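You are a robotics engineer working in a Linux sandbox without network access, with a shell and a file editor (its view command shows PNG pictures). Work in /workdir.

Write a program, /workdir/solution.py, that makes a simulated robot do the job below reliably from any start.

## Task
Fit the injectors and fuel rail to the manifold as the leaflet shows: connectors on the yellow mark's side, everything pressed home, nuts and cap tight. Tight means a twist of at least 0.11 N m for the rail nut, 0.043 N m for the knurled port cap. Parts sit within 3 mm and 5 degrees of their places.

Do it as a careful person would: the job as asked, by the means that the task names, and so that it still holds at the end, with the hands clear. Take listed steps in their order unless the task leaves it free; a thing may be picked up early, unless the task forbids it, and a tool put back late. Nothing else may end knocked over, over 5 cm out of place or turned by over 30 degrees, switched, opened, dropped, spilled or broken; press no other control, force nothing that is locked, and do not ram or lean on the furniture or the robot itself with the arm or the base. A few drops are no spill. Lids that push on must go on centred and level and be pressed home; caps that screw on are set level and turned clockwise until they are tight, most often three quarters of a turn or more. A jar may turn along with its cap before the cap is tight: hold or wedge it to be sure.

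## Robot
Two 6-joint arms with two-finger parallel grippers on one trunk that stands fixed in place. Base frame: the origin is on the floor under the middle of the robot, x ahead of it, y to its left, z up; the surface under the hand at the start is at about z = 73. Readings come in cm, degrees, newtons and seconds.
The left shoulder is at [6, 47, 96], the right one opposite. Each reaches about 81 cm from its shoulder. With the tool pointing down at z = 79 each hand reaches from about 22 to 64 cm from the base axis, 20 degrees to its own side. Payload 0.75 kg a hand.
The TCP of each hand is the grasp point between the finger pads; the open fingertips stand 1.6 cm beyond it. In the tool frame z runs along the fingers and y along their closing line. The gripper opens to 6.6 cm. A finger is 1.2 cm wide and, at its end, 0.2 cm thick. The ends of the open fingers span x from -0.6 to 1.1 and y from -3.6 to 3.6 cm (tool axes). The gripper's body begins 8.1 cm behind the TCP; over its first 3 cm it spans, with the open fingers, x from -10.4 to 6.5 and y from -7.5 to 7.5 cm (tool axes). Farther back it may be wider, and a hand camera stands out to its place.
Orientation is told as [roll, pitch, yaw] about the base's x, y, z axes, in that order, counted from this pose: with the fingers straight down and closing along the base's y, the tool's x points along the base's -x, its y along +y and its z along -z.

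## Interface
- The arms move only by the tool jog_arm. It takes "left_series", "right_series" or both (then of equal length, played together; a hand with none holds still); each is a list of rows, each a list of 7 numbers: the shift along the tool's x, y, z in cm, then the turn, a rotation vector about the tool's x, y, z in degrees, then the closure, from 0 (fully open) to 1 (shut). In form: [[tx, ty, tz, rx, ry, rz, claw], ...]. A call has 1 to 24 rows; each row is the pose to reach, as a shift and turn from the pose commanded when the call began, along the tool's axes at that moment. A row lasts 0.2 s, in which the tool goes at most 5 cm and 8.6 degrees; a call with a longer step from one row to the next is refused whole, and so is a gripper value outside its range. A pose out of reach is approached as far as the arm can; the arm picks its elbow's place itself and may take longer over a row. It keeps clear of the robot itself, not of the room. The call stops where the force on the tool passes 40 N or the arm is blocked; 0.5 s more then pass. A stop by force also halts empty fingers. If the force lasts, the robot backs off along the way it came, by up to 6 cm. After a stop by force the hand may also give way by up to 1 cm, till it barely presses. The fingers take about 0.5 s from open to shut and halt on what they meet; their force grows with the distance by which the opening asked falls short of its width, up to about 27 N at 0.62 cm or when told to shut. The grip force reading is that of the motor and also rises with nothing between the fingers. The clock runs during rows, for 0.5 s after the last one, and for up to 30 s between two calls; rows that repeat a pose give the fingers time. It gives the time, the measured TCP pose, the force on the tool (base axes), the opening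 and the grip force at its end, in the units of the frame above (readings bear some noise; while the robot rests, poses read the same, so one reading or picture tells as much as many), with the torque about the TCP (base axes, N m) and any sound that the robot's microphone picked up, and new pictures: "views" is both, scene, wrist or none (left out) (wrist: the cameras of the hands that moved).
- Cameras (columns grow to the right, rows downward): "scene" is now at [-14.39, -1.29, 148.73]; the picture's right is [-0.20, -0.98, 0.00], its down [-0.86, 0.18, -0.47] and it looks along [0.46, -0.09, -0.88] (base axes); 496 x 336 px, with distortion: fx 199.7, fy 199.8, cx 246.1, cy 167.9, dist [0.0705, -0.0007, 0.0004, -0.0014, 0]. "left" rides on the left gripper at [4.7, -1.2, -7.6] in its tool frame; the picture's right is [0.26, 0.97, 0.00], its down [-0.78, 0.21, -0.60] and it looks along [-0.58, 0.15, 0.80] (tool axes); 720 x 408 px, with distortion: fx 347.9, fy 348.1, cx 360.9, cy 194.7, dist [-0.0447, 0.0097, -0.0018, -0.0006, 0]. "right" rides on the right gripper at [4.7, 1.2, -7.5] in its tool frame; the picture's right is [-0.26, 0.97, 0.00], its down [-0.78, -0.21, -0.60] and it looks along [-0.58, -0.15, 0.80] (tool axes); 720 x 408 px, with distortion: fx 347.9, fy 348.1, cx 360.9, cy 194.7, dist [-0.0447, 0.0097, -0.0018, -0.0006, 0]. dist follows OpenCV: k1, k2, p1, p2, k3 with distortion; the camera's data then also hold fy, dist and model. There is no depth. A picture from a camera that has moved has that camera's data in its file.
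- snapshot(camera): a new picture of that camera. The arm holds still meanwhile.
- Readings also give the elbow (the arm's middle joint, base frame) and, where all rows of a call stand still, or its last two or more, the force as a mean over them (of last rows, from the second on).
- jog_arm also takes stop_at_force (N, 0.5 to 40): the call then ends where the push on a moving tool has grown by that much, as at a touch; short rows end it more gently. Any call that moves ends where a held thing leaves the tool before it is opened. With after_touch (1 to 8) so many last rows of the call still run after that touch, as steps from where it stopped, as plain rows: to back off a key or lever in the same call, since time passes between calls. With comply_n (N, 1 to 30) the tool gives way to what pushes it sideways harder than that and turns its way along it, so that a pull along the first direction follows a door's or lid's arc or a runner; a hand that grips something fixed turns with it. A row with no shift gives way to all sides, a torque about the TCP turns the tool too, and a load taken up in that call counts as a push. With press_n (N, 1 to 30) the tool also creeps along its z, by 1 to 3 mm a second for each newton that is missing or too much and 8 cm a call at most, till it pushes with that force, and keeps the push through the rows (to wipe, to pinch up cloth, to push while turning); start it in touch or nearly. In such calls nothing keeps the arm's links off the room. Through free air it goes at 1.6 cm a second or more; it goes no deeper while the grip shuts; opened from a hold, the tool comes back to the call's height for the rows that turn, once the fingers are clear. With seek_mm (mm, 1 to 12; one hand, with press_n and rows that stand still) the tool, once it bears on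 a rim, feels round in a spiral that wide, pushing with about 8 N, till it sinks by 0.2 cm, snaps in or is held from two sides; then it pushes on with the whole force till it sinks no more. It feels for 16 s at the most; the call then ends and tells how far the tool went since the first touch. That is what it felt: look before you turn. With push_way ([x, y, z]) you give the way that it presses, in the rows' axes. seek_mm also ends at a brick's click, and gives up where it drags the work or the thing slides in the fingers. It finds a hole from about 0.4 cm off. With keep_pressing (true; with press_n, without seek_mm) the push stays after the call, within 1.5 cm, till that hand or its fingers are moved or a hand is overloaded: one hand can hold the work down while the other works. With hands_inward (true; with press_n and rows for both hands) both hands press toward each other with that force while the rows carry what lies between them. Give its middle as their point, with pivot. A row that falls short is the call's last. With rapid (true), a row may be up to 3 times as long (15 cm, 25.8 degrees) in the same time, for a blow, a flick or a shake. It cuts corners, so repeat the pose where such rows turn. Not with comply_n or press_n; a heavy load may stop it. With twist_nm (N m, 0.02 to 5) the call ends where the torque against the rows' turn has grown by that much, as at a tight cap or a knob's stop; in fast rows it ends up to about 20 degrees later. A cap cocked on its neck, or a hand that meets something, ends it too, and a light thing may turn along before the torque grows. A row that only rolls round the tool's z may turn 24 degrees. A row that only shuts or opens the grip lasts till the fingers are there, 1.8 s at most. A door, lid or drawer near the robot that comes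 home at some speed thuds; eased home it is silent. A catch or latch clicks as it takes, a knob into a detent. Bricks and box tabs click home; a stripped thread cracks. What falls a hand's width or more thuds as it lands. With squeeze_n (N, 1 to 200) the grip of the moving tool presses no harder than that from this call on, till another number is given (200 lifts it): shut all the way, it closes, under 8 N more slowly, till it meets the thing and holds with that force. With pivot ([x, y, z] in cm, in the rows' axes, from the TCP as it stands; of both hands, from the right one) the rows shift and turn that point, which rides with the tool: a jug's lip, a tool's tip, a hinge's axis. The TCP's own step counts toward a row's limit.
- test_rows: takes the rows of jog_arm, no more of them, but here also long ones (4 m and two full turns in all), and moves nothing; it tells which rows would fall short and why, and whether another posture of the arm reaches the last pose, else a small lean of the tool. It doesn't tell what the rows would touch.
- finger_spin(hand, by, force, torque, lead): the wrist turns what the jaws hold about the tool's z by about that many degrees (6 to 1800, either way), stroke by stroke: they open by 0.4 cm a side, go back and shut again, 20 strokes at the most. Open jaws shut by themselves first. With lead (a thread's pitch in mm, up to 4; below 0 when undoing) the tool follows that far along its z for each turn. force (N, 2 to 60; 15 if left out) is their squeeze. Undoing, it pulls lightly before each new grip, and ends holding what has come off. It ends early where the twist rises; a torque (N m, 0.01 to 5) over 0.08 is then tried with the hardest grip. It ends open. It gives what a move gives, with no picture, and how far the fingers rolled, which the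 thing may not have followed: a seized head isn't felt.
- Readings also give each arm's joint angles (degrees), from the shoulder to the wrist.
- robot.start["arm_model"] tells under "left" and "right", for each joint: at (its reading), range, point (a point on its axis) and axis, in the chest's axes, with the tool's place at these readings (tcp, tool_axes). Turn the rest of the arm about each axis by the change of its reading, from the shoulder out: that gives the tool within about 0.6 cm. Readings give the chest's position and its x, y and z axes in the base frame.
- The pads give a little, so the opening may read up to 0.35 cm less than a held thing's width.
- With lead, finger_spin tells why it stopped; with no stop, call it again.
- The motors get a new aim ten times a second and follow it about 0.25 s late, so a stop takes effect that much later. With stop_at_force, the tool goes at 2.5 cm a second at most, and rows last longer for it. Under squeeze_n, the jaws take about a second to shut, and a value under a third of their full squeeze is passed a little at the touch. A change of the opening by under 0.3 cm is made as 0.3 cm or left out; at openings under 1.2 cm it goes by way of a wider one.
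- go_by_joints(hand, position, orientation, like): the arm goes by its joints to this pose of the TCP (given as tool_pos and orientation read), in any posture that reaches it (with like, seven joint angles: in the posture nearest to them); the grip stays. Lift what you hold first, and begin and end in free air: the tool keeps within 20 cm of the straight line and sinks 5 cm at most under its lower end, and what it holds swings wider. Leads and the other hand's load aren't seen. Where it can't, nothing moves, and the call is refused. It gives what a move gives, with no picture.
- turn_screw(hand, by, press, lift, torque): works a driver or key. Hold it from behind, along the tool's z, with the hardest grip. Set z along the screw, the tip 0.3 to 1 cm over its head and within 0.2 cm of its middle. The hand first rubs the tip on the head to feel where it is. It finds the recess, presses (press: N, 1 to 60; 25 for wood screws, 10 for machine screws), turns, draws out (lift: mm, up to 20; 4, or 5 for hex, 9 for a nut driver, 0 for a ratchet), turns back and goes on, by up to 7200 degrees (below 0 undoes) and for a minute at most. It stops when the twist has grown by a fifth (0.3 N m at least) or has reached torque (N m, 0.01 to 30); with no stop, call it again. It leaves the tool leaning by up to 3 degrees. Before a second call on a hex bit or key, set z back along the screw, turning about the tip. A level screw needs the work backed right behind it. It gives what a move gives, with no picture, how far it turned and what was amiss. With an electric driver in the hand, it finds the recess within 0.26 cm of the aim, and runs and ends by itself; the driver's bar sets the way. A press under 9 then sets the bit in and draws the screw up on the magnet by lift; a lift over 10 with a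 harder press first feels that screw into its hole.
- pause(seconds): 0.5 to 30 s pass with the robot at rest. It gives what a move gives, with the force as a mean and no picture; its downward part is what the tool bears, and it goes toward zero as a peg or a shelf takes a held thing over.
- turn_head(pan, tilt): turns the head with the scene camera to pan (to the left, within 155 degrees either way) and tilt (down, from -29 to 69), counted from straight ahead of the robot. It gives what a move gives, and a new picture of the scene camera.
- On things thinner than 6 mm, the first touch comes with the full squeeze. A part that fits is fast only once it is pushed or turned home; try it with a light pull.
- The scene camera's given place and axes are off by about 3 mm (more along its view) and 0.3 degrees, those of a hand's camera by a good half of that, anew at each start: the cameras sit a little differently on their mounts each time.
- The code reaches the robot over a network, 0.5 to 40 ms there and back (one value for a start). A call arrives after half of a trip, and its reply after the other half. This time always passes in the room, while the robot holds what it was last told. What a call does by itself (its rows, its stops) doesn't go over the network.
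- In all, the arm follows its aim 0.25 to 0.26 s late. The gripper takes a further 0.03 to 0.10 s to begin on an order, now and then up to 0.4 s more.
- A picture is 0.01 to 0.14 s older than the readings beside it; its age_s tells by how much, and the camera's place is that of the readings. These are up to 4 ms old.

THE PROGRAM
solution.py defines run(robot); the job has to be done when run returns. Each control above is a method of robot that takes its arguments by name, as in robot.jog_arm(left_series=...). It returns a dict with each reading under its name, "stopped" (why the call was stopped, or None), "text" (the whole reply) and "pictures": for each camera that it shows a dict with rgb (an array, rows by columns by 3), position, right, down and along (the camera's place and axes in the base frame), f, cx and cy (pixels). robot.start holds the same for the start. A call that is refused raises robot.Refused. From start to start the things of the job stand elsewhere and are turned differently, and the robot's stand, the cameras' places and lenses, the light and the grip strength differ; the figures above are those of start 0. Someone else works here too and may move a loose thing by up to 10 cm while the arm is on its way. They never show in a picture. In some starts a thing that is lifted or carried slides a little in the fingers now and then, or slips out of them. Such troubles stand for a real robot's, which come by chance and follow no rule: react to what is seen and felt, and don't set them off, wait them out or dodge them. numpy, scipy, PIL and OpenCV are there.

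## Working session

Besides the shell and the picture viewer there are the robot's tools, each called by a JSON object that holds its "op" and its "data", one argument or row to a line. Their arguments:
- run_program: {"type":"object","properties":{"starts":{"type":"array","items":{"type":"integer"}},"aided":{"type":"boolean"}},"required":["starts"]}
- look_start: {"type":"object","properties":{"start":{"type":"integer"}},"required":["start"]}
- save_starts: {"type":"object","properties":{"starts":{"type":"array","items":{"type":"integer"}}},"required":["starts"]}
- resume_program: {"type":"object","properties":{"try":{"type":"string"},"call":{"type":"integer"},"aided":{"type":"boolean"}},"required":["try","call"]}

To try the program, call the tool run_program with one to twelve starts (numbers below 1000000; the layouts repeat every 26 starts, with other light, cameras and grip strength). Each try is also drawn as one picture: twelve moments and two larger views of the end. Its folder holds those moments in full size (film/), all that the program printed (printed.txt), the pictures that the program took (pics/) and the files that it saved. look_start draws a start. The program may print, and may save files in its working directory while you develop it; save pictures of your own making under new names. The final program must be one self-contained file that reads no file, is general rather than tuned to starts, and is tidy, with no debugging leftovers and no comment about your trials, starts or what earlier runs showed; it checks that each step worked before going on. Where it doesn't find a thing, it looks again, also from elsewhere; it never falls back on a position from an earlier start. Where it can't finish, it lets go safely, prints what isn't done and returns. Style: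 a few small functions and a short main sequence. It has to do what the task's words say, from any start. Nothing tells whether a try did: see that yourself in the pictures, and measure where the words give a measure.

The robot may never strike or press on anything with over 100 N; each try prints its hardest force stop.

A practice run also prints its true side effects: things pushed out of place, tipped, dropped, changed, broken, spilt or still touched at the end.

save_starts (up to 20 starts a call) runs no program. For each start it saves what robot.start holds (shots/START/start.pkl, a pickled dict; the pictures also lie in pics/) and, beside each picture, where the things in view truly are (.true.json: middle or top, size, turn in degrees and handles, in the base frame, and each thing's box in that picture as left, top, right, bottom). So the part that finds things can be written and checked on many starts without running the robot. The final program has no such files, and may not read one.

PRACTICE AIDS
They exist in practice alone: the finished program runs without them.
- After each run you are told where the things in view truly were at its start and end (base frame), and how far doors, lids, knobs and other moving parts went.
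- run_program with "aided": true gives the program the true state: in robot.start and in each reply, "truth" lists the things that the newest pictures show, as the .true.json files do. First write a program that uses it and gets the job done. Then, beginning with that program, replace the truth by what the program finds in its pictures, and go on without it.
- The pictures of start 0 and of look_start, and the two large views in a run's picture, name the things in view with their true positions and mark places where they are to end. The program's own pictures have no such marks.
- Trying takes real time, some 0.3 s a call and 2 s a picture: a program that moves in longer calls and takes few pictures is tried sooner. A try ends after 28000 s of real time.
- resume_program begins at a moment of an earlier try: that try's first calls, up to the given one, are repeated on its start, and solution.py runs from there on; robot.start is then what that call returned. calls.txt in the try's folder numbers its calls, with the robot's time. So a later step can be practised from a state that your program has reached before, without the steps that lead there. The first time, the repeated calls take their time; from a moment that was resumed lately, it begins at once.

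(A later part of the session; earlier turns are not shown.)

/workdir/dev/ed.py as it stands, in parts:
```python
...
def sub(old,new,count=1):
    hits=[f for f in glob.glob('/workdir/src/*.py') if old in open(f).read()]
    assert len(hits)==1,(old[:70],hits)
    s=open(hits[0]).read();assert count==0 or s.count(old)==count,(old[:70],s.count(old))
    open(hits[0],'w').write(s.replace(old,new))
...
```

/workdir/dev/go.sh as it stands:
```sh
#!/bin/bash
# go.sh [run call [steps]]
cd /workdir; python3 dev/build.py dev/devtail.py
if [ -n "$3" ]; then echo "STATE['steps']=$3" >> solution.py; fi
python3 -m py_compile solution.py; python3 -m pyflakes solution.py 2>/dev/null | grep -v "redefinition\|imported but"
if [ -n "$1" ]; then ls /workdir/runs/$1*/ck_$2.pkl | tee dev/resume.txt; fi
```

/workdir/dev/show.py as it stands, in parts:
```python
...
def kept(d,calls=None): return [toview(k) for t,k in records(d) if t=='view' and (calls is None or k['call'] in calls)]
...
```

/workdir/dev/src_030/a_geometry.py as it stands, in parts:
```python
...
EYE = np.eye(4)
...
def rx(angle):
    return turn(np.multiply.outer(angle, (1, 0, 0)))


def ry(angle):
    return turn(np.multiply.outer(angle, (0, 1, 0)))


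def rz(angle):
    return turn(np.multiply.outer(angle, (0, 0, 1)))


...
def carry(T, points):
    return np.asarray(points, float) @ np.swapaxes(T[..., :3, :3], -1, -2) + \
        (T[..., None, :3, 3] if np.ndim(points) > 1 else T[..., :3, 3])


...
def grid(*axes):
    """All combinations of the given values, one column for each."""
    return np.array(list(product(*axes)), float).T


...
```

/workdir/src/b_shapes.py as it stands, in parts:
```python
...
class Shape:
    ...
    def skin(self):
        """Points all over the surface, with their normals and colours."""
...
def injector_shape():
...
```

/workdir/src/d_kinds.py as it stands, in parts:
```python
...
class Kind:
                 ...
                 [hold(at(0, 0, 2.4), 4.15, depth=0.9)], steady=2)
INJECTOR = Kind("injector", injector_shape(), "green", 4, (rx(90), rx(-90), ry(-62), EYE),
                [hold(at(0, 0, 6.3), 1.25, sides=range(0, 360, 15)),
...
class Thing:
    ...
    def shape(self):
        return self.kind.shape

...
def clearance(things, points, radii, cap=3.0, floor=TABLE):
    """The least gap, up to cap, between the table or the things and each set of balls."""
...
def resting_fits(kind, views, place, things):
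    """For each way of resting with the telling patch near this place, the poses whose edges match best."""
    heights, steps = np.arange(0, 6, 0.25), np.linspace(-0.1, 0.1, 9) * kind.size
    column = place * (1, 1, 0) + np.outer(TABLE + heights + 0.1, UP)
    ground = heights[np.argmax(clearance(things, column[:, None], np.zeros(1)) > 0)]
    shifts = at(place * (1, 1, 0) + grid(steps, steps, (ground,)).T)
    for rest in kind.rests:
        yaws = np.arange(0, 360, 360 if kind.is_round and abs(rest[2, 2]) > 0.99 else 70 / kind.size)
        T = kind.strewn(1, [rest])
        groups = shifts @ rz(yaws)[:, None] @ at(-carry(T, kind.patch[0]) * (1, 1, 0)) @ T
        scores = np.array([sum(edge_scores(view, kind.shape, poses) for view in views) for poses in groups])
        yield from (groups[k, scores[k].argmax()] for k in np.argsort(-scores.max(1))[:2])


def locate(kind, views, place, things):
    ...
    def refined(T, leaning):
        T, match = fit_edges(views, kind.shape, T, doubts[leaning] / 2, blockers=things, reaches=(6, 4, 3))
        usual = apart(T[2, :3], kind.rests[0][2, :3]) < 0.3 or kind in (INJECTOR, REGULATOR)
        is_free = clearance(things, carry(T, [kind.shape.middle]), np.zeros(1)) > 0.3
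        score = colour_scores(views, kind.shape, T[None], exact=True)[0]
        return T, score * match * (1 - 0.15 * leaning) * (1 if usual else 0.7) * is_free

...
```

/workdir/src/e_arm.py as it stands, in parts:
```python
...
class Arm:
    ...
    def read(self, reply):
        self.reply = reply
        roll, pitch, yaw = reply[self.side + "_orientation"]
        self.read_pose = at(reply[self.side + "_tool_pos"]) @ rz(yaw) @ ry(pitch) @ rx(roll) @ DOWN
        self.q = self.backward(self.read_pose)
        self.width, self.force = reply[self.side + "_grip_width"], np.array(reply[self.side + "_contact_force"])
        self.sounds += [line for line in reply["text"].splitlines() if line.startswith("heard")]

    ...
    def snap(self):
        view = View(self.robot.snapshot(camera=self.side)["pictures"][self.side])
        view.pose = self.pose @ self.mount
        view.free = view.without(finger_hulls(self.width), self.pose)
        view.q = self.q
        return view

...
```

```bash
cd /workdir; cat src/h_* src/i_*; cat dev/devtail.py
```

```text
# ---------------------------------------------------------------- taking, carrying and setting down

def close_on(arm, thing, T, width, within=0.1):
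    """Come down to a tool pose and shut the fingers on a thing that is about this wide."""
    if apart(arm.pose[:2, 3], T[:2, 3]) > 2.5 * within:
        arm.settle(lifted(0.6, T), 0.3)
    arm.settle(T, within)
    arm.fingers(0, thing.kind.squeeze)
    if not -0.7 < arm.width - width < 0.65:
        note("width", arm.width, width)
        raise Trouble(f"the fingers missed the {thing.kind.name}")


def pick_up(bench, thing, move):
    """Take a loose thing, aiming by close pictures, and lift it."""
    arm = bench.use(move.arm)
    thing.pose, views = move.source, []
    arm.travel(thing.pose @ move.grip @ at(0, 0, -5), move.width + SLACK)
    for near in (at(0, 0, -1.5), EYE):
        views.append(arm.snap())
        T, match = fit_edges(views, thing.shape, thing.pose, (1, 0.15), blockers=bench.others(thing))
        score = colour_scores(views, thing.shape, T[None], exact=True)[0]
        note("hover", match, score, T[:3, 3] - thing.pose[:3, 3], rotation_of(T @ inv(thing.pose)))
        if match < 0.4 or score < 0.2:
            raise Trouble(f"the {thing.kind.name} is no longer where it was")
        thing.pose = T
        arm.slide(lifted(0.6, thing.pose @ move.grip @ near))
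    close_on(arm, thing, thing.pose @ move.grip, move.width)
    off = inv(move.grip) @ inv(thing.pose) @ arm.pose
    note("shut", arm.width, arm.reply[arm.side + "_grip_force"], off[:3, 3], rotation_of(off))
    arm.held, arm.grip = thing, move.grip @ at(off[:3, 3] * (1, 0, 1)) @ ry(rotation_of(off)[1])
    arm.slide(lifted(3, arm.pose))
    sense_grip(arm, arm.snap())


def sense_grip(arm, view):
    """Correct how the thing sits in the fingers, where it may have slid."""
    thing, shape = arm.held, arm.held.shape
    if abs(arm.grip[2, 1]) > 0.2:       # pinched askew, only to be put down again
        return
    frame = at(carry(arm.grip, (PAD_X, 0, 1.3))) @ rz(yaw_of(arm.grip @ rz(90)) - 90)
    view.pose = inv(frame) @ arm.grip @ arm.mount
    rock = 3 if thing.kind in (INJECTOR, REGULATOR) else 1
    slip = np.array((rock, 10, 1 if thing.kind.is_round else 6, 0.35, 0.06, 0.35))
    slid = twist(RANDOM.normal(size=(5, 300, 6)) * np.linspace(0, 1.6, 300)[:, None] * slip) @ inv(frame)
    starts = [inv(frame), search([view], shape, slid[0], slip / 2, -99)[0]]
    starts += [poses[edge_scores(view, shape, poses).argmax()] for poses in slid]

    def refined(T):
        T, match = fit_edges([view], shape, T, (rock, 3, 2, 0.12, 0.05, 0.12), np.zeros(3), reaches=(7, 4, 3))
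        change = np.r_[rotation_of(T @ frame), (T @ frame)[:3, 3]]
        return T, match + 0.4 * colour_scores([view], shape, T[None], True)[0] - 0.06 * np.linalg.norm(change / slip)

    T, score = max(map(refined, starts), key=score_of)
    note("in hand" if np.abs(rotation_of(T @ frame)).max() < 6 and apart((T @ frame)[:3, 3], 0) < 0.3 else "SLID", score, (T @ frame)[:3, 3], rotation_of(T @ frame))
    arm.grip = inv(frame @ T) @ arm.grip
    thing.pose, view.pose = arm.pose @ inv(arm.grip), arm.pose @ arm.mount
    note("   in hand", round(tilt_of(thing.pose)), tell(thing))


def sense_shift(bench, view, kind, place):
    """How far what bears this kind of thing is seen from where the arm's readings put it, about this place."""
    base = bench.all(RAIL if kind in (REGULATOR, CAP) else MANIFOLD)[0]
    T, match = fit_edges([view], base.shape, base.pose, (0.3, 0.15), place, bench.others(base))
    shift = T @ inv(base.pose)
    note("manifold", match, carry(shift, place) - place, rotation_of(shift))
    return shift if match > 0.35 else EYE


def let_go(arm):
    if arm.is_shut:
        arm.held = None
        arm.fingers(arm.opening + SLACK + 0.1)
        arm.slide(lifted(3, arm.pose))


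def lay(arm, target):
    """Put the held thing down on the table, and let it come to rest between the fingers."""
    arm.travel(lifted(3, target @ arm.grip))
    sense_grip(arm, arm.snap())
    arm.settle(lifted(0.6, target @ arm.grip), 0.2)
    arm.nudge(-0.4 * UP, -0.7 * UP)
    arm.held.pose, arm.held = target, None
    for wider in (0.6, 0, 1.8):
        arm.fingers(min(arm.opening + wider, WIDE))
    arm.slide(lifted(3, arm.pose))


def free_hand(arm):
    if arm.held and not arm.held.fitted:
        lay(arm, plan_aside(arm))
    let_go(arm)


def fetch(bench, kind, seat, **wishes):
    """Get a loose thing of this kind into a hand that can bring it to the seat."""
    for _ in range(5):
        bench.work = bench.seek(kind, seat[:3, 3])
        move = plan(bench.arms, bench.work, seat, **wishes)
        pick_up(bench, bench.work, move)
        if move.is_last:
            return move
        lay(move.arm, move.target)
    raise Trouble(f"the {kind.name} could not be got into a useful grip")


def hover(bench, move, entry, heights, aside=(0, 0, 0)):
    """Bring the held thing over its seat, which it meets at the height entry; gives the seat as it is seen."""
    arm, thing = move.arm, move.arm.held
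    for height in heights:
        view = arm.snap()
        sense_grip(arm, view)
        T = (move.target @ arm.grip)[None]
        if arm.margin(T) < -3 or arm.room(T, skip=[thing]) < -0.55:
            raise Trouble(f"the {thing.kind.name} has slid too far in the fingers")
        target = sense_shift(bench, view, thing.kind, move.target[:3, 3] + entry * UP) @ move.target
        arm.settle(lifted(entry + height, at(aside) @ target @ arm.grip), 0.2 if height > 0.6 else 0.07)
    return target


def insert(bench, step, seat):
    """Fetch a part and lower it into its seat."""
    move = fetch(bench, step.kind, seat)
    arm, thing, peck, drift = move.arm, move.arm.held, min(step.entry - step.depth, 0.75), np.zeros(3)
    arm.travel(lifted(step.entry + 3, move.target @ arm.grip))
    for attempt in range(6):
        target = hover(bench, move, step.entry, (1.0, 0.3)[attempt > 0:], -drift)
        arm.nudge(*np.outer(np.linspace(0, 1.2 * peck + 0.3, 7)[1:], -UP))
        sense_grip(arm, arm.snap())
        left = thing.middle - carry(target, thing.shape.middle)
        note("lowered", left, arm.force)
        if left[2] < step.entry + 0.3 - peck and np.hypot(*left[:2]) < 0.25 + 0.3 * peck:
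            thing.fitted = True
            if left[2] > step.depth + 0.25:
                arm.slide(lifted(step.depth - left[2], arm.pose), 0.5)
            return
        drift = np.clip(drift + 0.4 * left * (1, 1, 0), -0.15, 0.15)
        arm.slide(lifted(step.entry + 0.6 - left[2], arm.pose))
    raise Trouble(f"the {step.kind.name} does not go into its seat")


def start_thread(bench, step, seat):
    """Fetch a part, set it on its thread and turn it till it holds against a light pull."""
    move = fetch(bench, step.kind, seat, stroke=60)
    arm, thing = move.arm, move.arm.held
    arm.travel(lifted(step.entry + 3, move.target @ arm.grip))
    for attempt in range(5):
        target = hover(bench, move, step.entry, (1.2, 0.5)[attempt > 0:])
        arm.nudge(*np.outer(np.linspace(0.2, 1.6, 8), -UP))
        arm.swing(target[:3, 3], -60, -0.2)
        height = arm.pose[2, 3]
        note("set down", (thing.pose - target)[:3, 3], arm.force)
        arm.slide(lifted(0.7, arm.pose), 0.3)
        note("pulled", arm.pose[2, 3] - height, arm.force, peek(arm, thing))
        if arm.pose[2, 3] < height + 0.3:
            thing.fitted = True
            arm.slide(lifted(height - arm.pose[2, 3], arm.pose))
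            let_go(arm)
            thing.pose = lifted(step.depth, seat)
            return
        arm.slide(lifted(1, arm.pose))
        arm.swing(target[:3, 3], 60)
    raise Trouble(f"the {step.kind.name} does not catch its thread")


# ---------------------------------------------------------------- pressing and turning what is on its seat

PRESSING = np.array([ry(-lean) @ DOWN @ rz(roll) @ at(-PAD_X - 0.45 * np.cos(np.radians(roll)), 0, -TIP_Z)
                     for lean in (8, 16, 24, 32, 40) for roll in (0, 180)])
FIRM = 27       # newtons, for a push fit


def reach_over(bench, thing, move):
    """Bring the open hand over a thing on its seat; gives the thing's pose as it is seen."""
    arm = bench.use(move.arm)
    arm.travel(lifted(3, thing.pose @ move.grip), move.width + SLACK)
    return sense_shift(bench, arm.snap(), thing.kind, thing.middle) @ thing.pose


def press_top(bench, thing, point, opening):
    """Press on a point on top of a thing with the corners of the fingertips, and feel that it is down."""
    poses = at(point) @ SPINS[:, None] @ PRESSING
    costs = np.array([arm.effort(poses, opening, [thing]) + 0.3 * (arm is not bench.busy)
                      + 0.003 * np.abs(arm.joints(poses) - arm.q).max(-1) for arm in bench.arms])
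    if np.isinf(costs.min()):
        raise Trouble(f"no hand has room to press on the {thing.kind.name}")
    a, k, g = np.unravel_index(costs.argmin(), costs.shape)
    arm, T = bench.use(bench.arms[a]), poses[k, g]
    arm.travel(lifted(2.5, T), opening + 2)
    T = sense_shift(bench, arm.snap(), thing.kind, point) @ T
    arm.fingers(opening)
    arm.settle(lifted(0.8, T))
    arm.nudge(-0.2 * UP, -0.4 * UP)
    height = arm.push(carry(arm.pose @ inv(T), point), FIRM, 0.6) - T[2, 3]
    note("pressed", height, "tilt", 180 - tilt_of(T))
    arm.slide(lifted(2.5, T))
    if not -0.45 < height < 0.3:
        raise Trouble(f"the {thing.kind.name} is not down on its seat")


def press_seal(bench, seal, seat):
    let_go(bench.busy)
    seal.pose = seat
    press_top(bench, seal, carry(seat, (0, 0, 1.08)), 1.1)


def press_rail(bench, rail, seat):
    if bench.busy.held:
        bench.busy.push(carry(bench.busy.pose, (PAD_X, 0, 1)), FIRM - 4, 0.6)
    let_go(bench.busy)
    rail.pose = seat
    for y in sorted((-11, 11), key=lambda y: -y * bench.busy.sign):
        press_top(bench, rail, carry(seat, (0, y, RAIL_TOP)), 0.6)


def regrip(bench, thing, pose, angle=0):
    """Take a new hold of a thing that stands loose on its seat; tells how much of the angle that hold can turn."""
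    let_go(bench.busy)
    thing.pose = lifted(0.1, pose)
    move, part = plan_stroke(bench, thing, angle)
    seen = reach_over(bench, thing, move)
    close_on(move.arm, thing, seen @ move.grip, move.width)
    move.arm.held, move.arm.grip, thing.pose = thing, inv(seen) @ move.arm.pose, seen
    return part


def snap_in(bench, thing, seat):
    """Push a part down till it is heard to snap home."""
    if not bench.busy.held:
        regrip(bench, thing, seat)
    for extra in (0, 2, 4):
        bench.busy.push(thing.pose[:3, 3], FIRM + extra, 0.7)
        if any("snap" in sound for sound in bench.sounds):
            return
    raise Trouble(f"the {thing.kind.name} does not snap home")


def press_injector(bench, injector, seat):
    """Turn the injector till its connector faces the yellow mark's side, then push it home."""
    angle, agreed = yaw_of(inv(injector.pose) @ seat), 0
    for _ in range(14):
        part = regrip(bench, injector, seat @ rz(-angle), angle) if abs(angle) > 10 or not bench.busy.held else angle
        arm, start = bench.busy, bench.busy.pose
        if abs(part) > 1:
            arm.swing(injector.pose[:3, 3], part)
            angle -= yaw_of(arm.pose @ inv(start))
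        view = arm.snap()
        home = sense_shift(bench, view, INJECTOR, seat[:3, 3]) @ seat
        home = lifted(np.clip((injector.pose - home)[2, 3], 0.1, 0.6), home)
        T, match = max((fit_edges([view], injector.shape, home @ rz(aside - angle), (0.5, 0.5, 4, 0.06, 0.06, 0.1),
                                  carry(home, 4 * UP)) for aside in (-7, 0, 7)), key=score_of)
        error = yaw_of(inv(T) @ home @ rz(-angle))
        angle += 0.6 * error
        note("to turn", angle, "error", error, match, tell(injector))
        agreed = agreed + 1 if abs(error) < 3 else 0
        if abs(angle) < 1.2 and agreed > 1:
            return snap_in(bench, injector, seat)
    raise Trouble("the injector does not turn to the yellow mark's side")


def screw_down(bench, thing, seat, pitch, torque):
    """Turn a part clockwise, stroke by stroke, till it has withstood this torque three times running."""
    move, angle = plan_stroke(bench, thing, -120)
    arm, way, resisted = move.arm, (thing.pose - seat)[2, 3], 0
    home = lifted(-way, reach_over(bench, thing, move))
    while resisted < (3 if way < 0.1 else 8):
        if way < -5 * pitch:
            raise Trouble(f"the {thing.kind.name} does not get tight")
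        T = lifted(max(way, 0), home @ move.grip)
        close_on(arm, thing, T, move.width, 0.2)
        start = arm.pose
        log = [feel(arm, start, home)]  # dbg
        arm.swing(home[:3, 3], angle, twist_nm=0.03 + torque / 3)
        log += [feel(arm, start, home)]  # dbg
        resisted = resisted + 1 if arm.reply["stopped"] else 0
        if resisted and yaw_of(arm.pose @ inv(start)) > angle + 15:
            arm.swing(home[:3, 3], -20, twist_nm=torque)
            log += [feel(arm, start, home)]  # dbg
        way += pitch * yaw_of(arm.pose @ inv(start)) / 360
        arm.fingers(move.width + SLACK)
        note("stroke", way, *log, peek(arm, thing) if resisted or way < 0.1 else "")
        arm.swing(home[:3, 3], -yaw_of(arm.pose @ inv(T)), 0.6)
    if way > 0.2:
        raise Trouble(f"the {thing.kind.name} binds before it is down")


# ---------------------------------------------------------------- the steps of the leaflet

@dataclass
class Step:
    kind: Kind
    seats: np.ndarray       # in the manifold's frame
    entry: float            # the height over the seat at which the part meets it
    depth: float            # the height to which it goes without force
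    place: Callable
    fasten: Callable = None


RAIL_SEAT = at(0, 0, [8.8])
STEPS = (
    Step(SEAL, lifted(3.77, PORTS), 0.56, 0.46, insert, press_seal),
    Step(INJECTOR, lifted(3.1, PORTS), 1.75, 0.45, insert, press_injector),
    Step(SPACER, lifted(POST_TOP, STUDS), STUD_TOP - POST_TOP, 0.3, insert),
    Step(RAIL, RAIL_SEAT, 1.65, 0.4, insert, press_rail),
    Step(NUT, RAIL_SEAT @ lifted(RAIL_TOP, STUDS), 1.15, 0.66, start_thread,
         partial(screw_down, pitch=0.125, torque=0.13)),
    Step(REGULATOR, RAIL_SEAT @ at(0, -RAIL_END, RAIL_TOP), 1.3, 0.5, insert, snap_in),
    Step(CAP, RAIL_SEAT @ at(0, RAIL_END, 3.7), 1.0, 0.3, start_thread, partial(screw_down, pitch=0.1, torque=0.05)),
)


def check_seat(bench, step, thing, seat):
    """Look whether a part that was last near its seat is on it."""
    kind, doubt = step.kind, np.array((1, 1, 4, 0.04, 0.04, 0.1))
    views = bench.look(carry(seat, kind.shape.bounds[1] * UP), 15 + 0.5 * kind.size, thing)
    for view in views:
        view.pose = inv(sense_shift(bench, view, kind, seat[:3, 3])) @ view.pose
    poses = lifted(RANDOM.uniform(0, step.depth + 0.2, 400), seat) @ rz(RANDOM.uniform(0, 360, 400) * (kind is INJECTOR))
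    T, score = search(views, kind.shape, poses, doubt)
    T, match = fit_edges(views, kind.shape, T, doubt, blockers=bench.others(thing), reaches=(5, 3))
    thing.fitted = score * match > 0.15 and apart(T[:2, 3], seat[:2, 3]) < 0.3
    thing.pose = T if thing.fitted else thing.pose
    note("check seat", kind.name, thing.fitted, score, match, (T - seat)[:3, 3], rotation_of(inv(seat) @ T), tell(thing))


def recover(bench, step, seat):
    """After trouble: empty the hand, and find out what became of the part."""
    free_hand(bench.busy)
    if bench.work:
        bench.work.setbacks += 1
        if apart(bench.work.pose[:2, 3], seat[:2, 3]) < 2:
            check_seat(bench, step, bench.work, seat)


def fit(bench, step, seat):
    """Put a part on its seat, unless it is there already, and fasten it."""
    if not (bench.work and bench.work.fitted):
        bench.sounds.clear()
        step.place(bench, step, seat)
    if step.fasten:
        step.fasten(bench, bench.work, seat)
    let_go(bench.busy)
    bench.work.pose = seat
    note("DONE", step.kind.name, peek(bench.busy, bench.work))


def clear_the_way(bench, step, seat):
    """Move those parts for a late step that the fitted rail would put out of reach."""
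    rail = Thing(RAIL, bench.manifold.pose @ RAIL_SEAT[0], True)
    for thing in bench.all(step.kind):
        if thing is bench.work or is_cramped(bench.arms, thing, rail):
            bench.work = thing
            thing = bench.work = bench.seek(step.kind, thing.middle)
        if is_cramped(bench.arms, thing, rail):
            move = plan(bench.arms, thing, seat, by_table=True)
            pick_up(bench, thing, move)
            lay(move.arm, move.target)


def persist(bench, action, step, seat):
    """Carry out an action, picking up again after trouble; tells whether it worked."""
    bench.work = None
    for attempt in range(7):
        try:
            if attempt:
                recover(bench, step, seat)
            action(bench, step, seat)
            return True
        except (Trouble, bench.robot.Refused) as trouble:
            print(f"Trouble: {trouble}")
            note("TROUBLE", trouble)
    return False


def assemble(bench):
    bench.survey()
    for step in STEPS[4:]:
        persist(bench, clear_the_way, step, bench.manifold.pose @ step.seats[0])
    for step in STEPS:
        for seat in sorted(bench.manifold.pose @ step.seats, key=lambda T: abs(T[1, 3])):
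            if not persist(bench, fit, step, seat):
                return
            yield step.kind.name


def run(robot):
    bench, undone = Bench(robot), [step.kind.name for step in STEPS for _ in step.seats]
    try:
        for name in assemble(bench):
            undone.remove(name)
        free_hand(bench.busy)
        bench.busy.park()
    except (Trouble, robot.Refused) as trouble:
        print(f"Trouble: {trouble}")
    print("Not fitted: " + ", ".join(undone) if undone else "All parts are fitted.")


import pickle, time, traceback, os, json
np.set_printoptions(precision=2, suppress=True, linewidth=200)
cv2.setNumThreads(1)
CALLS, CROPS, TRUTH, STATE = [0], [], [], dict(pages=0)
NOTES, OUT = open('notes.txt', 'w'), open('out.pkl', 'wb')
def note(*a):
    a = [round(float(x), 2) if isinstance(x, (float, np.floating)) else x for x in a]
    NOTES.write(' '.join(map(str, [f"[{CALLS[0]}]", *a])) + '\n'); NOTES.flush()
class Spy:
    def __init__(s, robot): s._r = robot; s.start = robot.start; s.Refused = robot.Refused
    def __getattr__(s, name):
        f = getattr(s._r, name)
        def call(**kw):
            try: rep = f(**kw)
            finally: CALLS[0] += 1
            extra = [l for l in rep['text'].split('\n') if not l.startswith(('left_', 'right_', 'chest', 'head', 'clock', 'truth', 'taken')) and 'joints allow' not in l and 'stops so far' not in l]
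            pickle.dump(('log', (CALLS[0], name, kw, {k: v for k, v in rep.items() if k not in ('pictures', 'text') and (k != 'truth' or name == 'snapshot')}, extra)), OUT)
            if (extra or rep.get('stopped')) and 'torque grew' not in str(rep.get('stopped')): note('   !', name, ' | '.join(extra).replace('the commanded pose is now the measured one', '')[:300])
            if 'truth' in rep: TRUTH[:] = rep['truth']
            if CALLS[0] > STATE.get('limit', 3500): raise SystemError('call limit')
            return rep
        return call
def tell(thing):
    c = carry(thing.pose, thing.shape.corners); c = (c.min(0) + c.max(0)) / 2
    ts = [t for t in TRUTH if t['name'].endswith(thing.kind.name)]
    if not ts: return ''
    t = min(ts, key=lambda t: apart(t['centre'], c))
    return f"| true {t['centre'][:2]} z {t['foot_top_z']} tilt {t['tilt']} yaw {t['yaw']:.0f} mine-true {(c - t['centre']).round(1)}"
def peek(arm, thing):
    if not TRUTH: return ''
    arm.snap(); return tell(thing)
def feel(arm, start, home):
    r = arm.reply; D = arm.pose @ inv(start)
    return f"({yaw_of(D):.0f} w{arm.width:.2f} M{np.array(r[arm.side + '_wrist_torque'])[2]:.2f} d{apart(carry(D, home[:3, 3])[:2], home[:2, 3]):.2f}{'*' if r['stopped'] else ''})"
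def crop(v, P, cm, items, label, size=200):
    u = v.project(np.array(P, float)[None])[0]; scale = size / 2 / (cm * v.focus[0] / apart(P, v.eye))
    M = np.array([[scale, 0, size / 2 - scale * u[0]], [0, scale, size / 2 - scale * u[1]]])
    im = cv2.warpAffine(v.rgb, M, (size, size), flags=cv2.INTER_CUBIC)
    for shape, T, blockers in items:
        for p in v.outline(shape, T, blockers)[1]:
            cv2.circle(im, tuple((16 * (M @ np.r_[p, 1])).astype(int)), 8, (255, 0, 255), -1, cv2.LINE_AA, 4)
    cv2.putText(im, f'{CALLS[0]} {label}', (2, 11), 0, 0.4, (255, 255, 0), 1, cv2.LINE_AA)
    return im
def keep_crop(view, thing, label):
    CROPS.append(crop(view, thing.middle, min(0.6 * thing.kind.size + 0.8, 9), [(thing.shape, thing.pose, ())], label))
    if len(CROPS) == 45: flush_crops()
def flush_crops():
    if CROPS:
        ims = CROPS + [0 * CROPS[0]] * (-len(CROPS) % 9)
        cv2.imwrite(f"fits{STATE['pages']}.jpg", np.vstack([np.hstack(ims[i:i + 9]) for i in range(0, len(ims), 9)])[..., ::-1], [1, 90])
        STATE['pages'] += 1; CROPS.clear()
_sense_grip = sense_grip
def sense_grip(arm, view):
    r = _sense_grip(arm, view); keep_crop(view, arm.held, 'hand'); return r
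_snap = Arm.snap
def snap(self):
    v = _snap(self)
    d = {k: x for k, x in v.__dict__.items() if k not in ('smooth', 'colours')}
    d.update(call=CALLS[0], tool=self.pose, mount=self.mount, width=self.width, side=self.side, grip=self.grip, held=self.held and self.held.kind.name,
             things=[(t.kind.name, t.pose, t.fitted) for t in self.things], truth=list(TRUTH))
    d['rgb'] = cv2.imencode('.jpg', d['rgb'][..., ::-1], [cv2.IMWRITE_JPEG_QUALITY, 93, cv2.IMWRITE_JPEG_SAMPLING_FACTOR, cv2.IMWRITE_JPEG_SAMPLING_FACTOR_444])[1]; d['free'] = cv2.imencode('.png', d['free'])[1]
    pickle.dump(('view', d), OUT); OUT.flush()
    return v
Arm.snap = snap
KINDS = {k.name: k for k in LOOSE + (MANIFOLD, LEAFLET, base_plate().kind)}
def checkpoint(b, label, **extra):
    things = b.things + [b.work] * (b.work is not None and b.work not in b.things)
    st = dict(call=CALLS[0], things=[dict(t.__dict__, kind=t.kind.name) for t in things], n=len(b.things), busy=b.busy and b.busy.side, extra=extra, sounds=b.sounds,
              work=b.work and things.index(b.work), random=RANDOM.bit_generator.state, count=STATE['count'],
              arms=[dict({k: v for k, v in a.__dict__.items() if k not in ('robot', 'things', 'held', 'reply', 'sounds')}, held=a.held and b.things.index(a.held)) for a in b.arms])
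    pickle.dump(st, open(f'ck_{CALLS[0]}.pkl', 'wb')); note('CHECKPOINT', label, 'cpu', round(time.process_time()))
def restore(b, robot):
    st = pickle.load(open(open('/workdir/dev/resume.txt').read().strip(), 'rb')); CALLS[0] = st['call']
    b.robot = robot; things = []; b.sounds = st['sounds']; RANDOM.bit_generator.state = st['random']
    for d in st['things']:
        t = Thing(KINDS[d['kind']], d['pose']); t.__dict__.update(d, kind=t.kind); things.append(t)
    b.arms, b.things, b.work = [], things[:st['n']], st['work'] and things[st['work']]
    for d in st['arms']:
        a = Arm.__new__(Arm); a.__dict__.update(d); a.robot, a.things, a.sounds = robot, b.things, b.sounds
        a.held = d['held'] and b.things[d['held']]; a.read(robot.start); b.arms.append(a)
    b.busy = next((a for a in b.arms if a.side == st['busy']), None)
    STATE.update(skip=st['count'], work=b.work, trouble=st['extra'].get('trouble'))
_persist, _recover, _run = persist, recover, run
def recover(b, step, seat):
    checkpoint(b, 'trouble', trouble=True); _recover(b, step, seat)
def persist(b, action, step, seat):
    STATE['count'] = STATE.get('count', 0) + 1
    if STATE['count'] < STATE.get('skip', 0): return True
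    if STATE['count'] >= STATE.get('skip', 0) + STATE.get('steps', 99): raise SystemError('enough')
    def act(b, step, seat):
        if STATE.pop('trouble', None): b.work = STATE['work']; raise Trouble('resumed')
        action(b, step, seat)
    if not STATE.get('trouble') and (action is fit or STATE['count'] == 1): checkpoint(b, 'before ' + step.kind.name)
    return _persist(b, act, step, seat)
def run(robot):
    robot = Spy(robot)
    try:
        if robot.start['clock'] > 0:
            Bench.__init__, Bench.survey = restore, lambda b: None
        _run(robot)
    except Exception:
        note(traceback.format_exc()[-1500:]); print(traceback.format_exc()[-300:])
    flush_crops(); OUT.flush()
    note('cpu', time.process_time())
```

```bash
cd /workdir; cat dev/show.py; cat dev/t71.py; cat dev/t75.py; cat dev/t72.py; cat dev/ed.py
```

```text
exec(open('/workdir/dev/lib.py').read())
def records(d):
    f=open(f'/workdir/runs/{d}/out.pkl','rb')
    while True:
        try: yield pickle.load(f)
        except Exception: return
def toview(k):
    v=View.__new__(View);v.__dict__.update(k);v.rgb=cv2.imdecode(k['rgb'],1)[...,::-1].copy();v.free=cv2.imdecode(k['free'],0);return v
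def kept(d,calls=None): return [toview(k) for t,k in records(d) if t=='view' and (calls is None or k['call'] in calls)]
def logs(d): return [k for t,k in records(d) if t=='log']
KINDS={k.name:k for k in LOOSE+(MANIFOLD,LEAFLET,base_plate().kind)}
def things_of(v): return [Thing(KINDS[n],T,f) for n,T,f in v.things]
def load_ck(path):
    st=pickle.load(open(path,'rb'));things=[]
    for d in st['things']:
        t=Thing(KINDS[d['kind']],d['pose']);t.__dict__.update(d,kind=t.kind);things.append(t)
    arms=[]
    for d in st['arms']:
        a=Arm.__new__(Arm);a.__dict__.update(d);a.things=things;a.held=d['held'] and things[d['held']];arms.append(a)
    return things,arms
if __name__=='__main__':
    want=[]
    for a in sys.argv[2:]:
        if a.isdigit(): want.append(int(a))
        elif a[0].isdigit(): x,y=a.split('-');want+=range(int(x),int(y)+1)
    full='full' in sys.argv
    ims=[]
    for v in kept(sys.argv[1],want):
            cx=400 if v.side=='left' else 320
            im=v.rgb
            if 'model' in sys.argv: im=draw(v,[(t.shape,t.pose) for t in things_of(v)[3:] if apart(t.middle,v.eye)<35],1)
            im=(im if full else cv2.resize(im[20:260,cx-140:cx+140],None,fx=1.15,fy=1.15,interpolation=cv2.INTER_CUBIC)).copy()
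            cv2.putText(im,str(v.call),(2,14),0,0.5,(255,255,0),1,cv2.LINE_AA);ims.append(im)
    n=2 if full else 5
    ims+=[0*ims[0]]*(-len(ims)%n if len(ims)>n else 0)
    cv2.imwrite('v/o.jpg',np.vstack([np.hstack(ims[i:i+n]) for i in range(0,len(ims),n)])[...,::-1],[1,88])
exec(open('/workdir/dev/show.py').read().split("if __name")[0])
ims=[]
for s,c,p in [(13,106,(46.4,-8.3)),(18,117,(31.3,22.9)),(18,109,(31.2,12.1)),(18,113,(55.9,18)),(18,125,(46,36))]:
    V=kept(f'030_start{s}',range(c-4,c+1))[-2:];things=things_of(V[-1])
    t=min(things[3:],key=lambda t:apart(t.middle[:2],p));others=[x for x in things if x is not t];k=t.kind
    T,sc=locate(k,V,carry(t.pose,k.patch[0]),others)
    print(s,c,k.name,round(sc,2),'colour',colour_scores(V,k.shape,T[None],True),'match',fit_edges(V,k.shape,T,(5,0.3),blockers=others,reaches=(3,))[1])
    for v in V:
        S,m=fit_edges([v],k.shape,T,(3,0.3),blockers=others,reaches=(10,6,4,3));print('   single',m,colour_scores([v],k.shape,S[None],True),carry(S,k.shape.middle)-carry(T,k.shape.middle),v.q)
        ims.append(crop(v,carry(T,k.shape.middle),4.5,300,[(k.shape,T)]))
cv2.imwrite('v/o.jpg',np.vstack([np.hstack(ims[0::2]),np.hstack(ims[1::2])])[...,::-1],[1,88])
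exec(open('/workdir/dev/show.py').read().split("if __name")[0])
L=logs('030_start18')
print([ (k,v) for k,v in L[5][3].items() if k!='truth'][:8], L[5][1])
import json
for c in (5,6,9,12):
    f=glob.glob(f'runs/030_start18/pics/{c:03d}_left.json')
    if f:
        j=json.load(open(f[0]));print(c,j['position'],j.get('age_s'),j['along'])
        v=kept('030_start18',[c])[0];a=load_ck('runs/030_start18/ck_125.pkl')[1][0];C=a.forward(v.q)@v.mount;print('     ',C[:3,3],C[:3,2])
def fit(a,mode):
    q,P,rays=map(np.array,zip(*a.sightings));c=P.mean((0,1))
    doubt=np.r_[np.repeat((1,4,0.5,1.5,0.1,0.15),3),np.full(4,2.)]
    def r(e):
        global UPPER_ARM,FOREARM
        x=e[18:];Q,R=P,rays
        UPPER_ARM,FOREARM=at(5.955,0,30),at(0,0,30)
        if mode=='scale': Q=c+(P-c)*(1+x[0]/100)
        if mode=='focus': R=unit(rays*(1,1,1+x[0]/100))
        if mode=='links': UPPER_ARM,FOREARM=at(5.955,x[2],30+x[0]),at(x[3],0,30+x[1])
        if mode=='twist': UPPER_ARM,FOREARM=at(5.955,0,30)@rx(x[0])@rz(x[1]),at(0,0,30)@rx(x[2])@ry(x[3])
        return unit(carry(inv(a.forward(q,e[:18])@a.mount),Q))-R
    e=least_squares(lambda e:np.r_[r(e).ravel()/0.005,e/doubt],np.r_[a.errors,np.zeros(4)],loss='soft_l1').x
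    return e,np.degrees(np.sqrt((r(e)**2).sum(-1).mean(-1)))
for s,k in ((18,0),(18,1),(25,0),(25,1),(13,1),(6,0),(9,0),(21,1)):
    a=load_ck(glob.glob(f'runs/030_start{s}/ck_*')[0])[1][k];o=[]
    for mode in('scale','focus','links','twist'):
        e,r=fit(a,mode);o.append(f'{mode} {np.sqrt((r**2).mean()):.3f} {e[18:19] if mode in "scalefocus" else e[18:]}')
    print(s,k,*o)
exec(open('/workdir/dev/show.py').read().split("if __name")[0])
for s in (2,6,9,13,15,16,18,19,21,23,24,25):
    things,arms=load_ck(glob.glob(f'runs/030_start{s}/ck_*')[0])
    for a in arms:
        q,P,rays=map(np.array,zip(*a.sightings))
        seen=unit(carry(inv(a.forward(q,a.errors)@a.mount),P))
        print(s,a.side[0],np.degrees(np.sqrt(((seen-rays)**2).sum(-1).mean(-1))),a.errors[12:],'q4',q[:,3].round() if s==18 else '')
import glob
def sub(old,new,count=1):
    hits=[f for f in glob.glob('/workdir/src/*.py') if old in open(f).read()]
    assert len(hits)==1,(old[:70],hits)
    s=open(hits[0]).read();assert count==0 or s.count(old)==count,(old[:70],s.count(old))
    open(hits[0],'w').write(s.replace(old,new))
def func(start,new):
    """replace the def/class that begins with this text"""
    hits=[f for f in glob.glob('/workdir/src/*.py') if start in open(f).read()]
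    assert len(hits)==1,(start,hits)
    L=open(hits[0]).read().split('\n');i=next(k for k,l in enumerate(L) if start in l)
    ind=len(L[i])-len(L[i].lstrip());j=i+1
    while j<len(L) and (not L[j].strip() or len(L[j])-len(L[j].lstrip())>ind): j+=1
    while not L[j-1].strip(): j-=1
    if not new.strip():
        while j<len(L) and not L[j].strip(): j+=1
    open(hits[0],'w').write('\n'.join(L[:i]+(new.strip('\n').split('\n') if new.strip() else [])+L[j:]))
```

```bash
cd /workdir; cat > dev/t76.py <<'EOF'
exec(open('/workdir/dev/show.py').read().split("if __name")[0])
import json
for s in (18,25,9,6):
    V=kept(f'030_start{s}')
    for a,b in zip(V,V[1:]):
        if b.call==a.call+1 and a.side==b.side:
            g=lambda v:np.float32(cv2.cvtColor(v.rgb,cv2.COLOR_RGB2GRAY))[:170]
            ages=[json.load(open(f))['age_s'] for c in (a.call,b.call) for f in glob.glob(f'runs/030_start{s}/pics/{c:03d}_{a.side}.json')]
            print(s,a.call,a.side,np.round(cv2.phaseCorrelate(g(a),g(b))[0],2),ages)
EOF
python3 dev/t76.py; python3 dev/t72.py
```

```text
18 5 left [3.77 0.26] [0.139]
18 26 left [-1.21  0.55] [0.136]
18 51 right [-3.06  0.4 ] []
18 74 right [0.59 0.47] []
25 5 left [ 2.98 -0.04] []
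25 28 left [-0.37  1.3 ] [0.106]
25 58 right [-0.01 -0.38] []
25 80 right [-5.07  0.27] [0.095]
9 5 left [ 0.12 -0.07] []
9 25 left [-0.03  0.13] [0.052]
9 46 right [-0.   -0.19] []
9 69 right [ 0.33 -0.26] []
6 5 left [ 0.25 -0.28] [0.041]
6 29 left [ 0.   -0.96] []
6 52 right [-0.47 -0.27] []
6 73 right [ 0.37 -0.08] []
2 l [0.09 0.06 0.04 0.11 0.09 0.1  0.05 0.05 0.08] [ 0.01 -0.02  0.   -0.05 -0.   -0.04] q4 
2 r [0.06 0.08 0.16 0.09 0.06 0.07 0.09 0.03 0.08] [-0.02 -0.19  0.   -0.08  0.02 -0.08] q4 
6 l [0.14 0.16 0.09 0.06 0.17 0.1  0.09 0.05 0.08] [-0.01  0.02 -0.   -0.07 -0.01 -0.04] q4 
6 r [0.05 0.05 0.05 0.06 0.1  0.05 0.06 0.04 0.1 ] [ 0.01 -0.15  0.   -0.05  0.03 -0.1 ] q4 
9 l [0.05 0.06 0.03 0.05 0.07 0.09 0.03 0.08 0.04] [-0.02 -0.03  0.   -0.07  0.01 -0.05] q4 
9 r [0.06 0.08 0.09 0.05 0.06 0.08 0.11 0.1  0.05] [-0.04 -0.07  0.   -0.04  0.05 -0.13] q4 
13 l [0.05 0.07 0.1  0.06 0.05 0.05 0.07 0.06 0.04] [ 0.   -0.19 -0.   -0.07  0.02 -0.02] q4 
13 r [0.06 0.12 0.1  0.12 0.05 0.13 0.06 0.12 0.36] [ 0.02 -0.03 -0.   -0.09  0.03  0.05] q4 
15 l [0.08 0.09 0.07 0.04 0.07 0.06 0.07 0.12 0.06] [ 0.02 -0.04  0.   -0.05  0.04 -0.08] q4 
15 r [0.1  0.04 0.14 0.07 0.06 0.12 0.12 0.08 0.1 ] [-0.05 -0.03  0.   -0.05 -0.   -0.03] q4 
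16 l [0.05 0.05 0.09 0.07 0.12 0.07 0.11 0.05 0.09] [ 0.02 -0.16  0.   -0.05  0.01  0.02] q4 
16 r [0.09 0.11 0.08 0.05 0.1  0.09 0.08 0.12 0.07] [-0.   -0.13 -0.   -0.03 -0.03 -0.08] q4 
18 l [0.76 0.55 0.29 0.14 0.28 0.28 0.18 0.16 0.16] [-0.09  0.02 -0.    0.04  0.09 -0.53] q4 [  1. -76. -25.  39. -23. -90.   4. -15.  20.]
18 r [0.42 0.33 0.33 0.1  0.2  0.3  0.21 0.13 0.3 ] [ 0.02 -0.08 -0.   -0.03 -0.12 -0.1 ] q4 [ -1.  76.  26. -25. -39.  90.  -4.  15. -20.]
19 l [0.09 0.05 0.06 0.04 0.06 0.05 0.04 0.06 0.07] [-0.03 -0.04 -0.   -0.07 -0.    0.01] q4 
19 r [0.1  0.12 0.05 0.06 0.06 0.06 0.09 0.09 0.05] [ 0.01 -0.06 -0.   -0.03 -0.01 -0.11] q4 
21 l [0.07 0.07 0.03 0.05 0.06 0.04 0.05 0.02 0.03] [-0.01 -0.11 -0.   -0.07  0.02 -0.08] q4 
21 r [0.03 0.09 0.05 0.06 0.04 0.04 0.08 0.06 0.06] [-0.05 -0.05  0.   -0.05  0.02 -0.1 ] q4 
23 l [0.04 0.09 0.06 0.07 0.04 0.13 0.06 0.06 0.07] [ 0.02 -0.08 -0.   -0.06  0.02 -0.02] q4 
23 r [0.07 0.08 0.09 0.14 0.06 0.12 0.06 0.04 0.1 ] [ 0.01 -0.03 -0.   -0.05 -0.03 -0.01] q4 
24 l [0.05 0.09 0.06 0.17 0.04 0.07 0.08 0.07 0.13] [-0.07 -0.11 -0.   -0.07  0.02 -0.02] q4 
24 r [0.08 0.11 0.05 0.05 0.05 0.07 0.05 0.05 0.1 ] [-0.06 -0.09 -0.   -0.05  0.02 -0.1 ] q4 
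25 l [0.25 0.14 0.16 0.03 0.15 0.1  0.15 0.15 0.14] [-0.01 -0.04  0.   -0.1   0.   -0.11] q4 
25 r [0.08 0.12 0.16 0.13 0.12 0.18 0.11 0.12 0.33] [-0.01 -0.08  0.   -0.09  0.06 -0.28] q4 
```

```bash
cd /workdir; python3 - <<'EOF'
exec(open('dev/ed.py').read())
sub('''    def snap(self):
        view =''','''    def snap(self):
        """A picture by the hand's camera, once the arm has come to rest."""
        self.read(self.robot.pause(seconds=0.5))
        view =''')
EOF
dev/go.sh; sed -i 's/for s,c,p in \[.*\]:/for s,c,p in [(13,106,(46.4,-8.3))]:/' dev/t71.py; python3 dev/t71.py; cat dev/lib.py; grep -n "injector" runs/030_start13/notes.txt
```

```text
13 106 injector 0.13 colour [0.54] match 0.2643354570544542
   single 0.23804640987794914 [0.5] [ 0.02 -0.18 -0.17] [ 46.68  35.09  83.31  -3.6   42.51 140.15]
   single 0.32503506812110283 [0.57] [ 0.11 -0.02 -0.11] [ 59.06  39.53  81.48 -33.49  49.82 128.92]
import glob,pickle,json,sys,time
sys.path.insert(0,'/workdir/v');from mont import mont
for _f in sorted(glob.glob('/workdir/src/[a-z]_*.py')): exec(compile(open(_f).read(),_f,'exec'))
np.set_printoptions(precision=2,suppress=True,linewidth=170)
def draw(view,items,scale=2):
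    im=cv2.resize(view.rgb,None,fx=scale,fy=scale,interpolation=cv2.INTER_CUBIC)
    for shape,T in items:
        _,uv,n=view.outline(shape,T)
        for p,q in zip(uv,n):
            t=q[::-1]*[1,-1]*0.5
            cv2.line(im,tuple((((p-t)+.5)*scale*16-8).astype(int)),tuple((((p+t)+.5)*scale*16-8).astype(int)),(255,0,255) ,1,cv2.LINE_AA,4)
    return im
def crop(v,P,cm=4,size=240,items=()):
    P=np.array(P,float);u=v.project(P[None])[0];half=cm*v.focus[0]/apart(P,v.eye);scale=size/2/half
    M=np.array([[scale,0,size/2-scale*u[0]],[0,scale,size/2-scale*u[1]]])
    im=cv2.warpAffine(v.rgb,M,(size,size),flags=cv2.INTER_CUBIC)
    for shape,T in items:
        _,uv,n=v.outline(shape,T)
        for p in uv:
            cv2.circle(im,tuple((16*(M@np.r_[p,1])).astype(int)),8,(255,0,255),-1,cv2.LINE_AA,4)
    return im
def oldviews():
    out=[]
    for d in pickle.load(open('/workdir/dev/views3.pkl','rb')):
        if d['width']<6.4: continue
        v=View.__new__(View);v.rgb=d['rgb'];v.free=d['free'];v.pose=d['T'];v.dist=d['dist'];K=d['K'];v.focus=np.array([K[0,0],K[1,1]]);v.centre=K[:2,2].copy();v.run=d['run'];v.i=d['i'];out.append(v)
    return out
def note(*a): print(*[round(float(x),2) if isinstance(x,(float,np.floating)) else x for x in a])
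def unpack(ds):
    out=[]
    for d in ds:
        v=View.__new__(View);v.__dict__.update(d);out.append(v)
    return out
NAMES={'tested injector':'injector','orange injector seal':'seal','rail spacer':'spacer','rail nut':'nut','red fuel rail':'rail','pressure regulator':'regulator','drilled board':'board','knurled port cap':'cap','leaflet':'leaflet'}
def truth(s):
    out=[]
    for f in glob.glob(f'/workdir/shots/{s%26}/pics/*.true.json'):
        j=json.load(open(f))
        for t in (j if isinstance(j,list) else j['things']):
            if not any(o[0]==NAMES[t['name']] and apart(o[1],t['centre'])<0.1 for o in out): out.append((NAMES[t['name']],np.array(t['centre']),t.get('tilt',0)))
    return out
def bbc(t):
    c=carry(t.pose,t.shape.corners);return (c.min(0)+c.max(0))/2
def loadrun(d):
    o=pickle.load(open(f'/workdir/runs/{d}/out.pkl','rb'))
    K={k.name:k for k in LOOSE+(MANIFOLD,LEAFLET)}
    things=[base_plate()]+[Thing(K[n],T,True) for n,T in o['things'][1:]]
    return o,unpack(o['left']['views'])+unpack(o['right']['views']),things
def fakearms(o,things):
    arms=[]
    for side in('left','right'):
        A=Arm.__new__(Arm);A.side=side;A.sign=1 if side=='left' else -1;A.shoulder=np.array([6,47*A.sign,96.]);A.things=things
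        A.errors=o[side]['errors'];A.mount=o[side]['mount'];A.held=None;A.opening=WIDE;arms.append(A)
    return arms
7:[102] find injector missing 4 [0.36 0.33 0.31 0.2 ]
15:[102] survey injector [56.01 26.87 73.67] [-0.95 -0.32  0.  ]
16:[102] survey injector [42.02 10.09 74.1 ] [-0.95  0.16  0.29]
17:[102] survey injector [38.4  12.92 73.8 ] [-0.29 -0.96 -0.01]
18:[102] survey injector [46.67 -7.8  74.47] [-1.  -0.1  0. ]
28:[106] inspect injector 0.15 [50.25 -6.49 74.59] 90.01 | true [46.4, -8.3] z [72.6, 76.4] tilt 90 yaw 94 mine-true [ 0.2  0.5 -0. ]
31:[119] inspect injector 0.37 [45.67 10.2  73.44] 72.32 | true [41.2, 9.2] z [71.7, 76.6] tilt 72 yaw -64 mine-true [1.2 1.  0.4]
32:[123] inspect injector 0.4 [38.45 16.48 73.82] 89.85 | true [37.5, 12.1] z [73.0, 74.7] tilt 90 yaw 78 mine-true [0.4 1.  0. ]
33:[127] inspect injector 0.41 [59.03 28.94 73.82] 89.83 | true [55.0, 26.2] z [73.0, 74.7] tilt 90 yaw 90 mine-true [ 0.7  0.9 -0.1]
```

View /workdir/v/o.jpg

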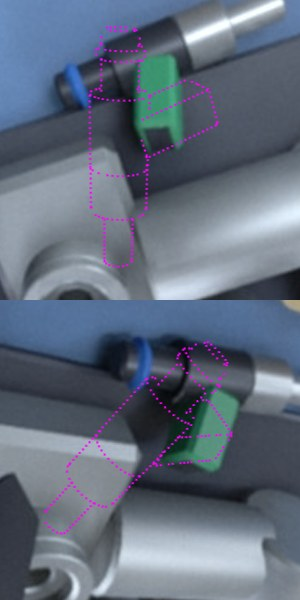

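```bash
cd /workdir; python3 - <<'EOF'
exec(open('dev/ed.py').read())
sub('''INJECTOR = Kind("injector", injector_shape(), "green", 4, (rx(90), rx(-90), ry(-62), EYE),''',
'''INJECTOR = Kind("injector", injector_shape(), "green", 4, (*rx((90, -90) * 2) @ rz((0, 0, -25, 25)), ry(-62), EYE),''')
sub("grid(steps, steps, (ground,)).T)","grid(steps, steps, {0, ground}).T)")
sub('''        is_free = clearance(things, carry(T, [kind.shape.middle]), np.zeros(1)) > 0.3
''','''        gaps = clearance(things, carry(T, [kind.shape.middle, *kind.shape.skin[0][:60]])[:, None], np.zeros(1))
        is_free = gaps[0] > 0.3 and np.mean(gaps < -0.3) < 0.1
''')
EOF
dev/go.sh; python3 dev/t71.py; cat dev/t61.py
```

```text
13 106 injector 0.24 colour [0.49] match 0.5030003970940151
   single 0.5980193229391806 [0.43] [-0.   -0.02 -0.35] [ 46.68  35.09  83.31  -3.6   42.51 140.15]
   single 0.5169885679146872 [0.61] [0.03 0.01 0.03] [ 59.06  39.53  81.48 -33.49  49.82 128.92]
# survey benchmark
exec(open('/workdir/dev/show.py').read().split("if __name")[0])
import re
cv2.setNumThreads(1)
def note(*a): N.append(f"{a[1][:3]}{a[4][:KINDS[a[1]].count+2]}")
for run in sys.argv[1:]:
    cks=sorted(glob.glob(f'runs/{run}/ck_*'),key=lambda f:int(re.search(r'ck_(\d+)',f)[1]))
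    if not cks: continue
    c0=int(re.search(r'ck_(\d+)',cks[0])[1]);things,arms=load_ck(cks[0]);things=things[:3];N=[]
    vs=kept(run,range(c0+1));TR={}
    for v in vs:
        A=arms[v.side=='right'];v.pose=A.forward(v.q,A.errors)@A.mount
        for t in v.truth: TR[(t['name'],*np.round(t['centre']))]=t
    vs=[v for i,v in enumerate(vs) if i==0 or np.abs(v.q-vs[i-1].q).max()>.5]
    t0=time.process_time()
    for kind in LOOSE: find(kind,vs,things)
    TR=[(NAMES[t['name']],np.array(t['centre']),t['tilt']) for t in TR.values() if t['name'] in NAMES] or truth(int(run.split('start')[1]))
    E=[]
    for t in things[3:]:
        c=[(t.middle-x[1],x[2]) for x in TR if x[0]==t.kind.name]
        if c: E.append((t,*min(c,key=lambda e:np.linalg.norm(e[0]))))
    off=np.median([e[1] for e in E],0)
    print(run,len(vs),len(things)-3,'%.0fs'%(time.process_time()-t0),off,*N)
    for t,e,tilt in E:
        if apart(e,off)>0.5 or abs(tilt_of(t.pose)-tilt)>8: print('    BAD',t.kind.name,t.middle,e-off,round(tilt_of(t.pose)),tilt)
```

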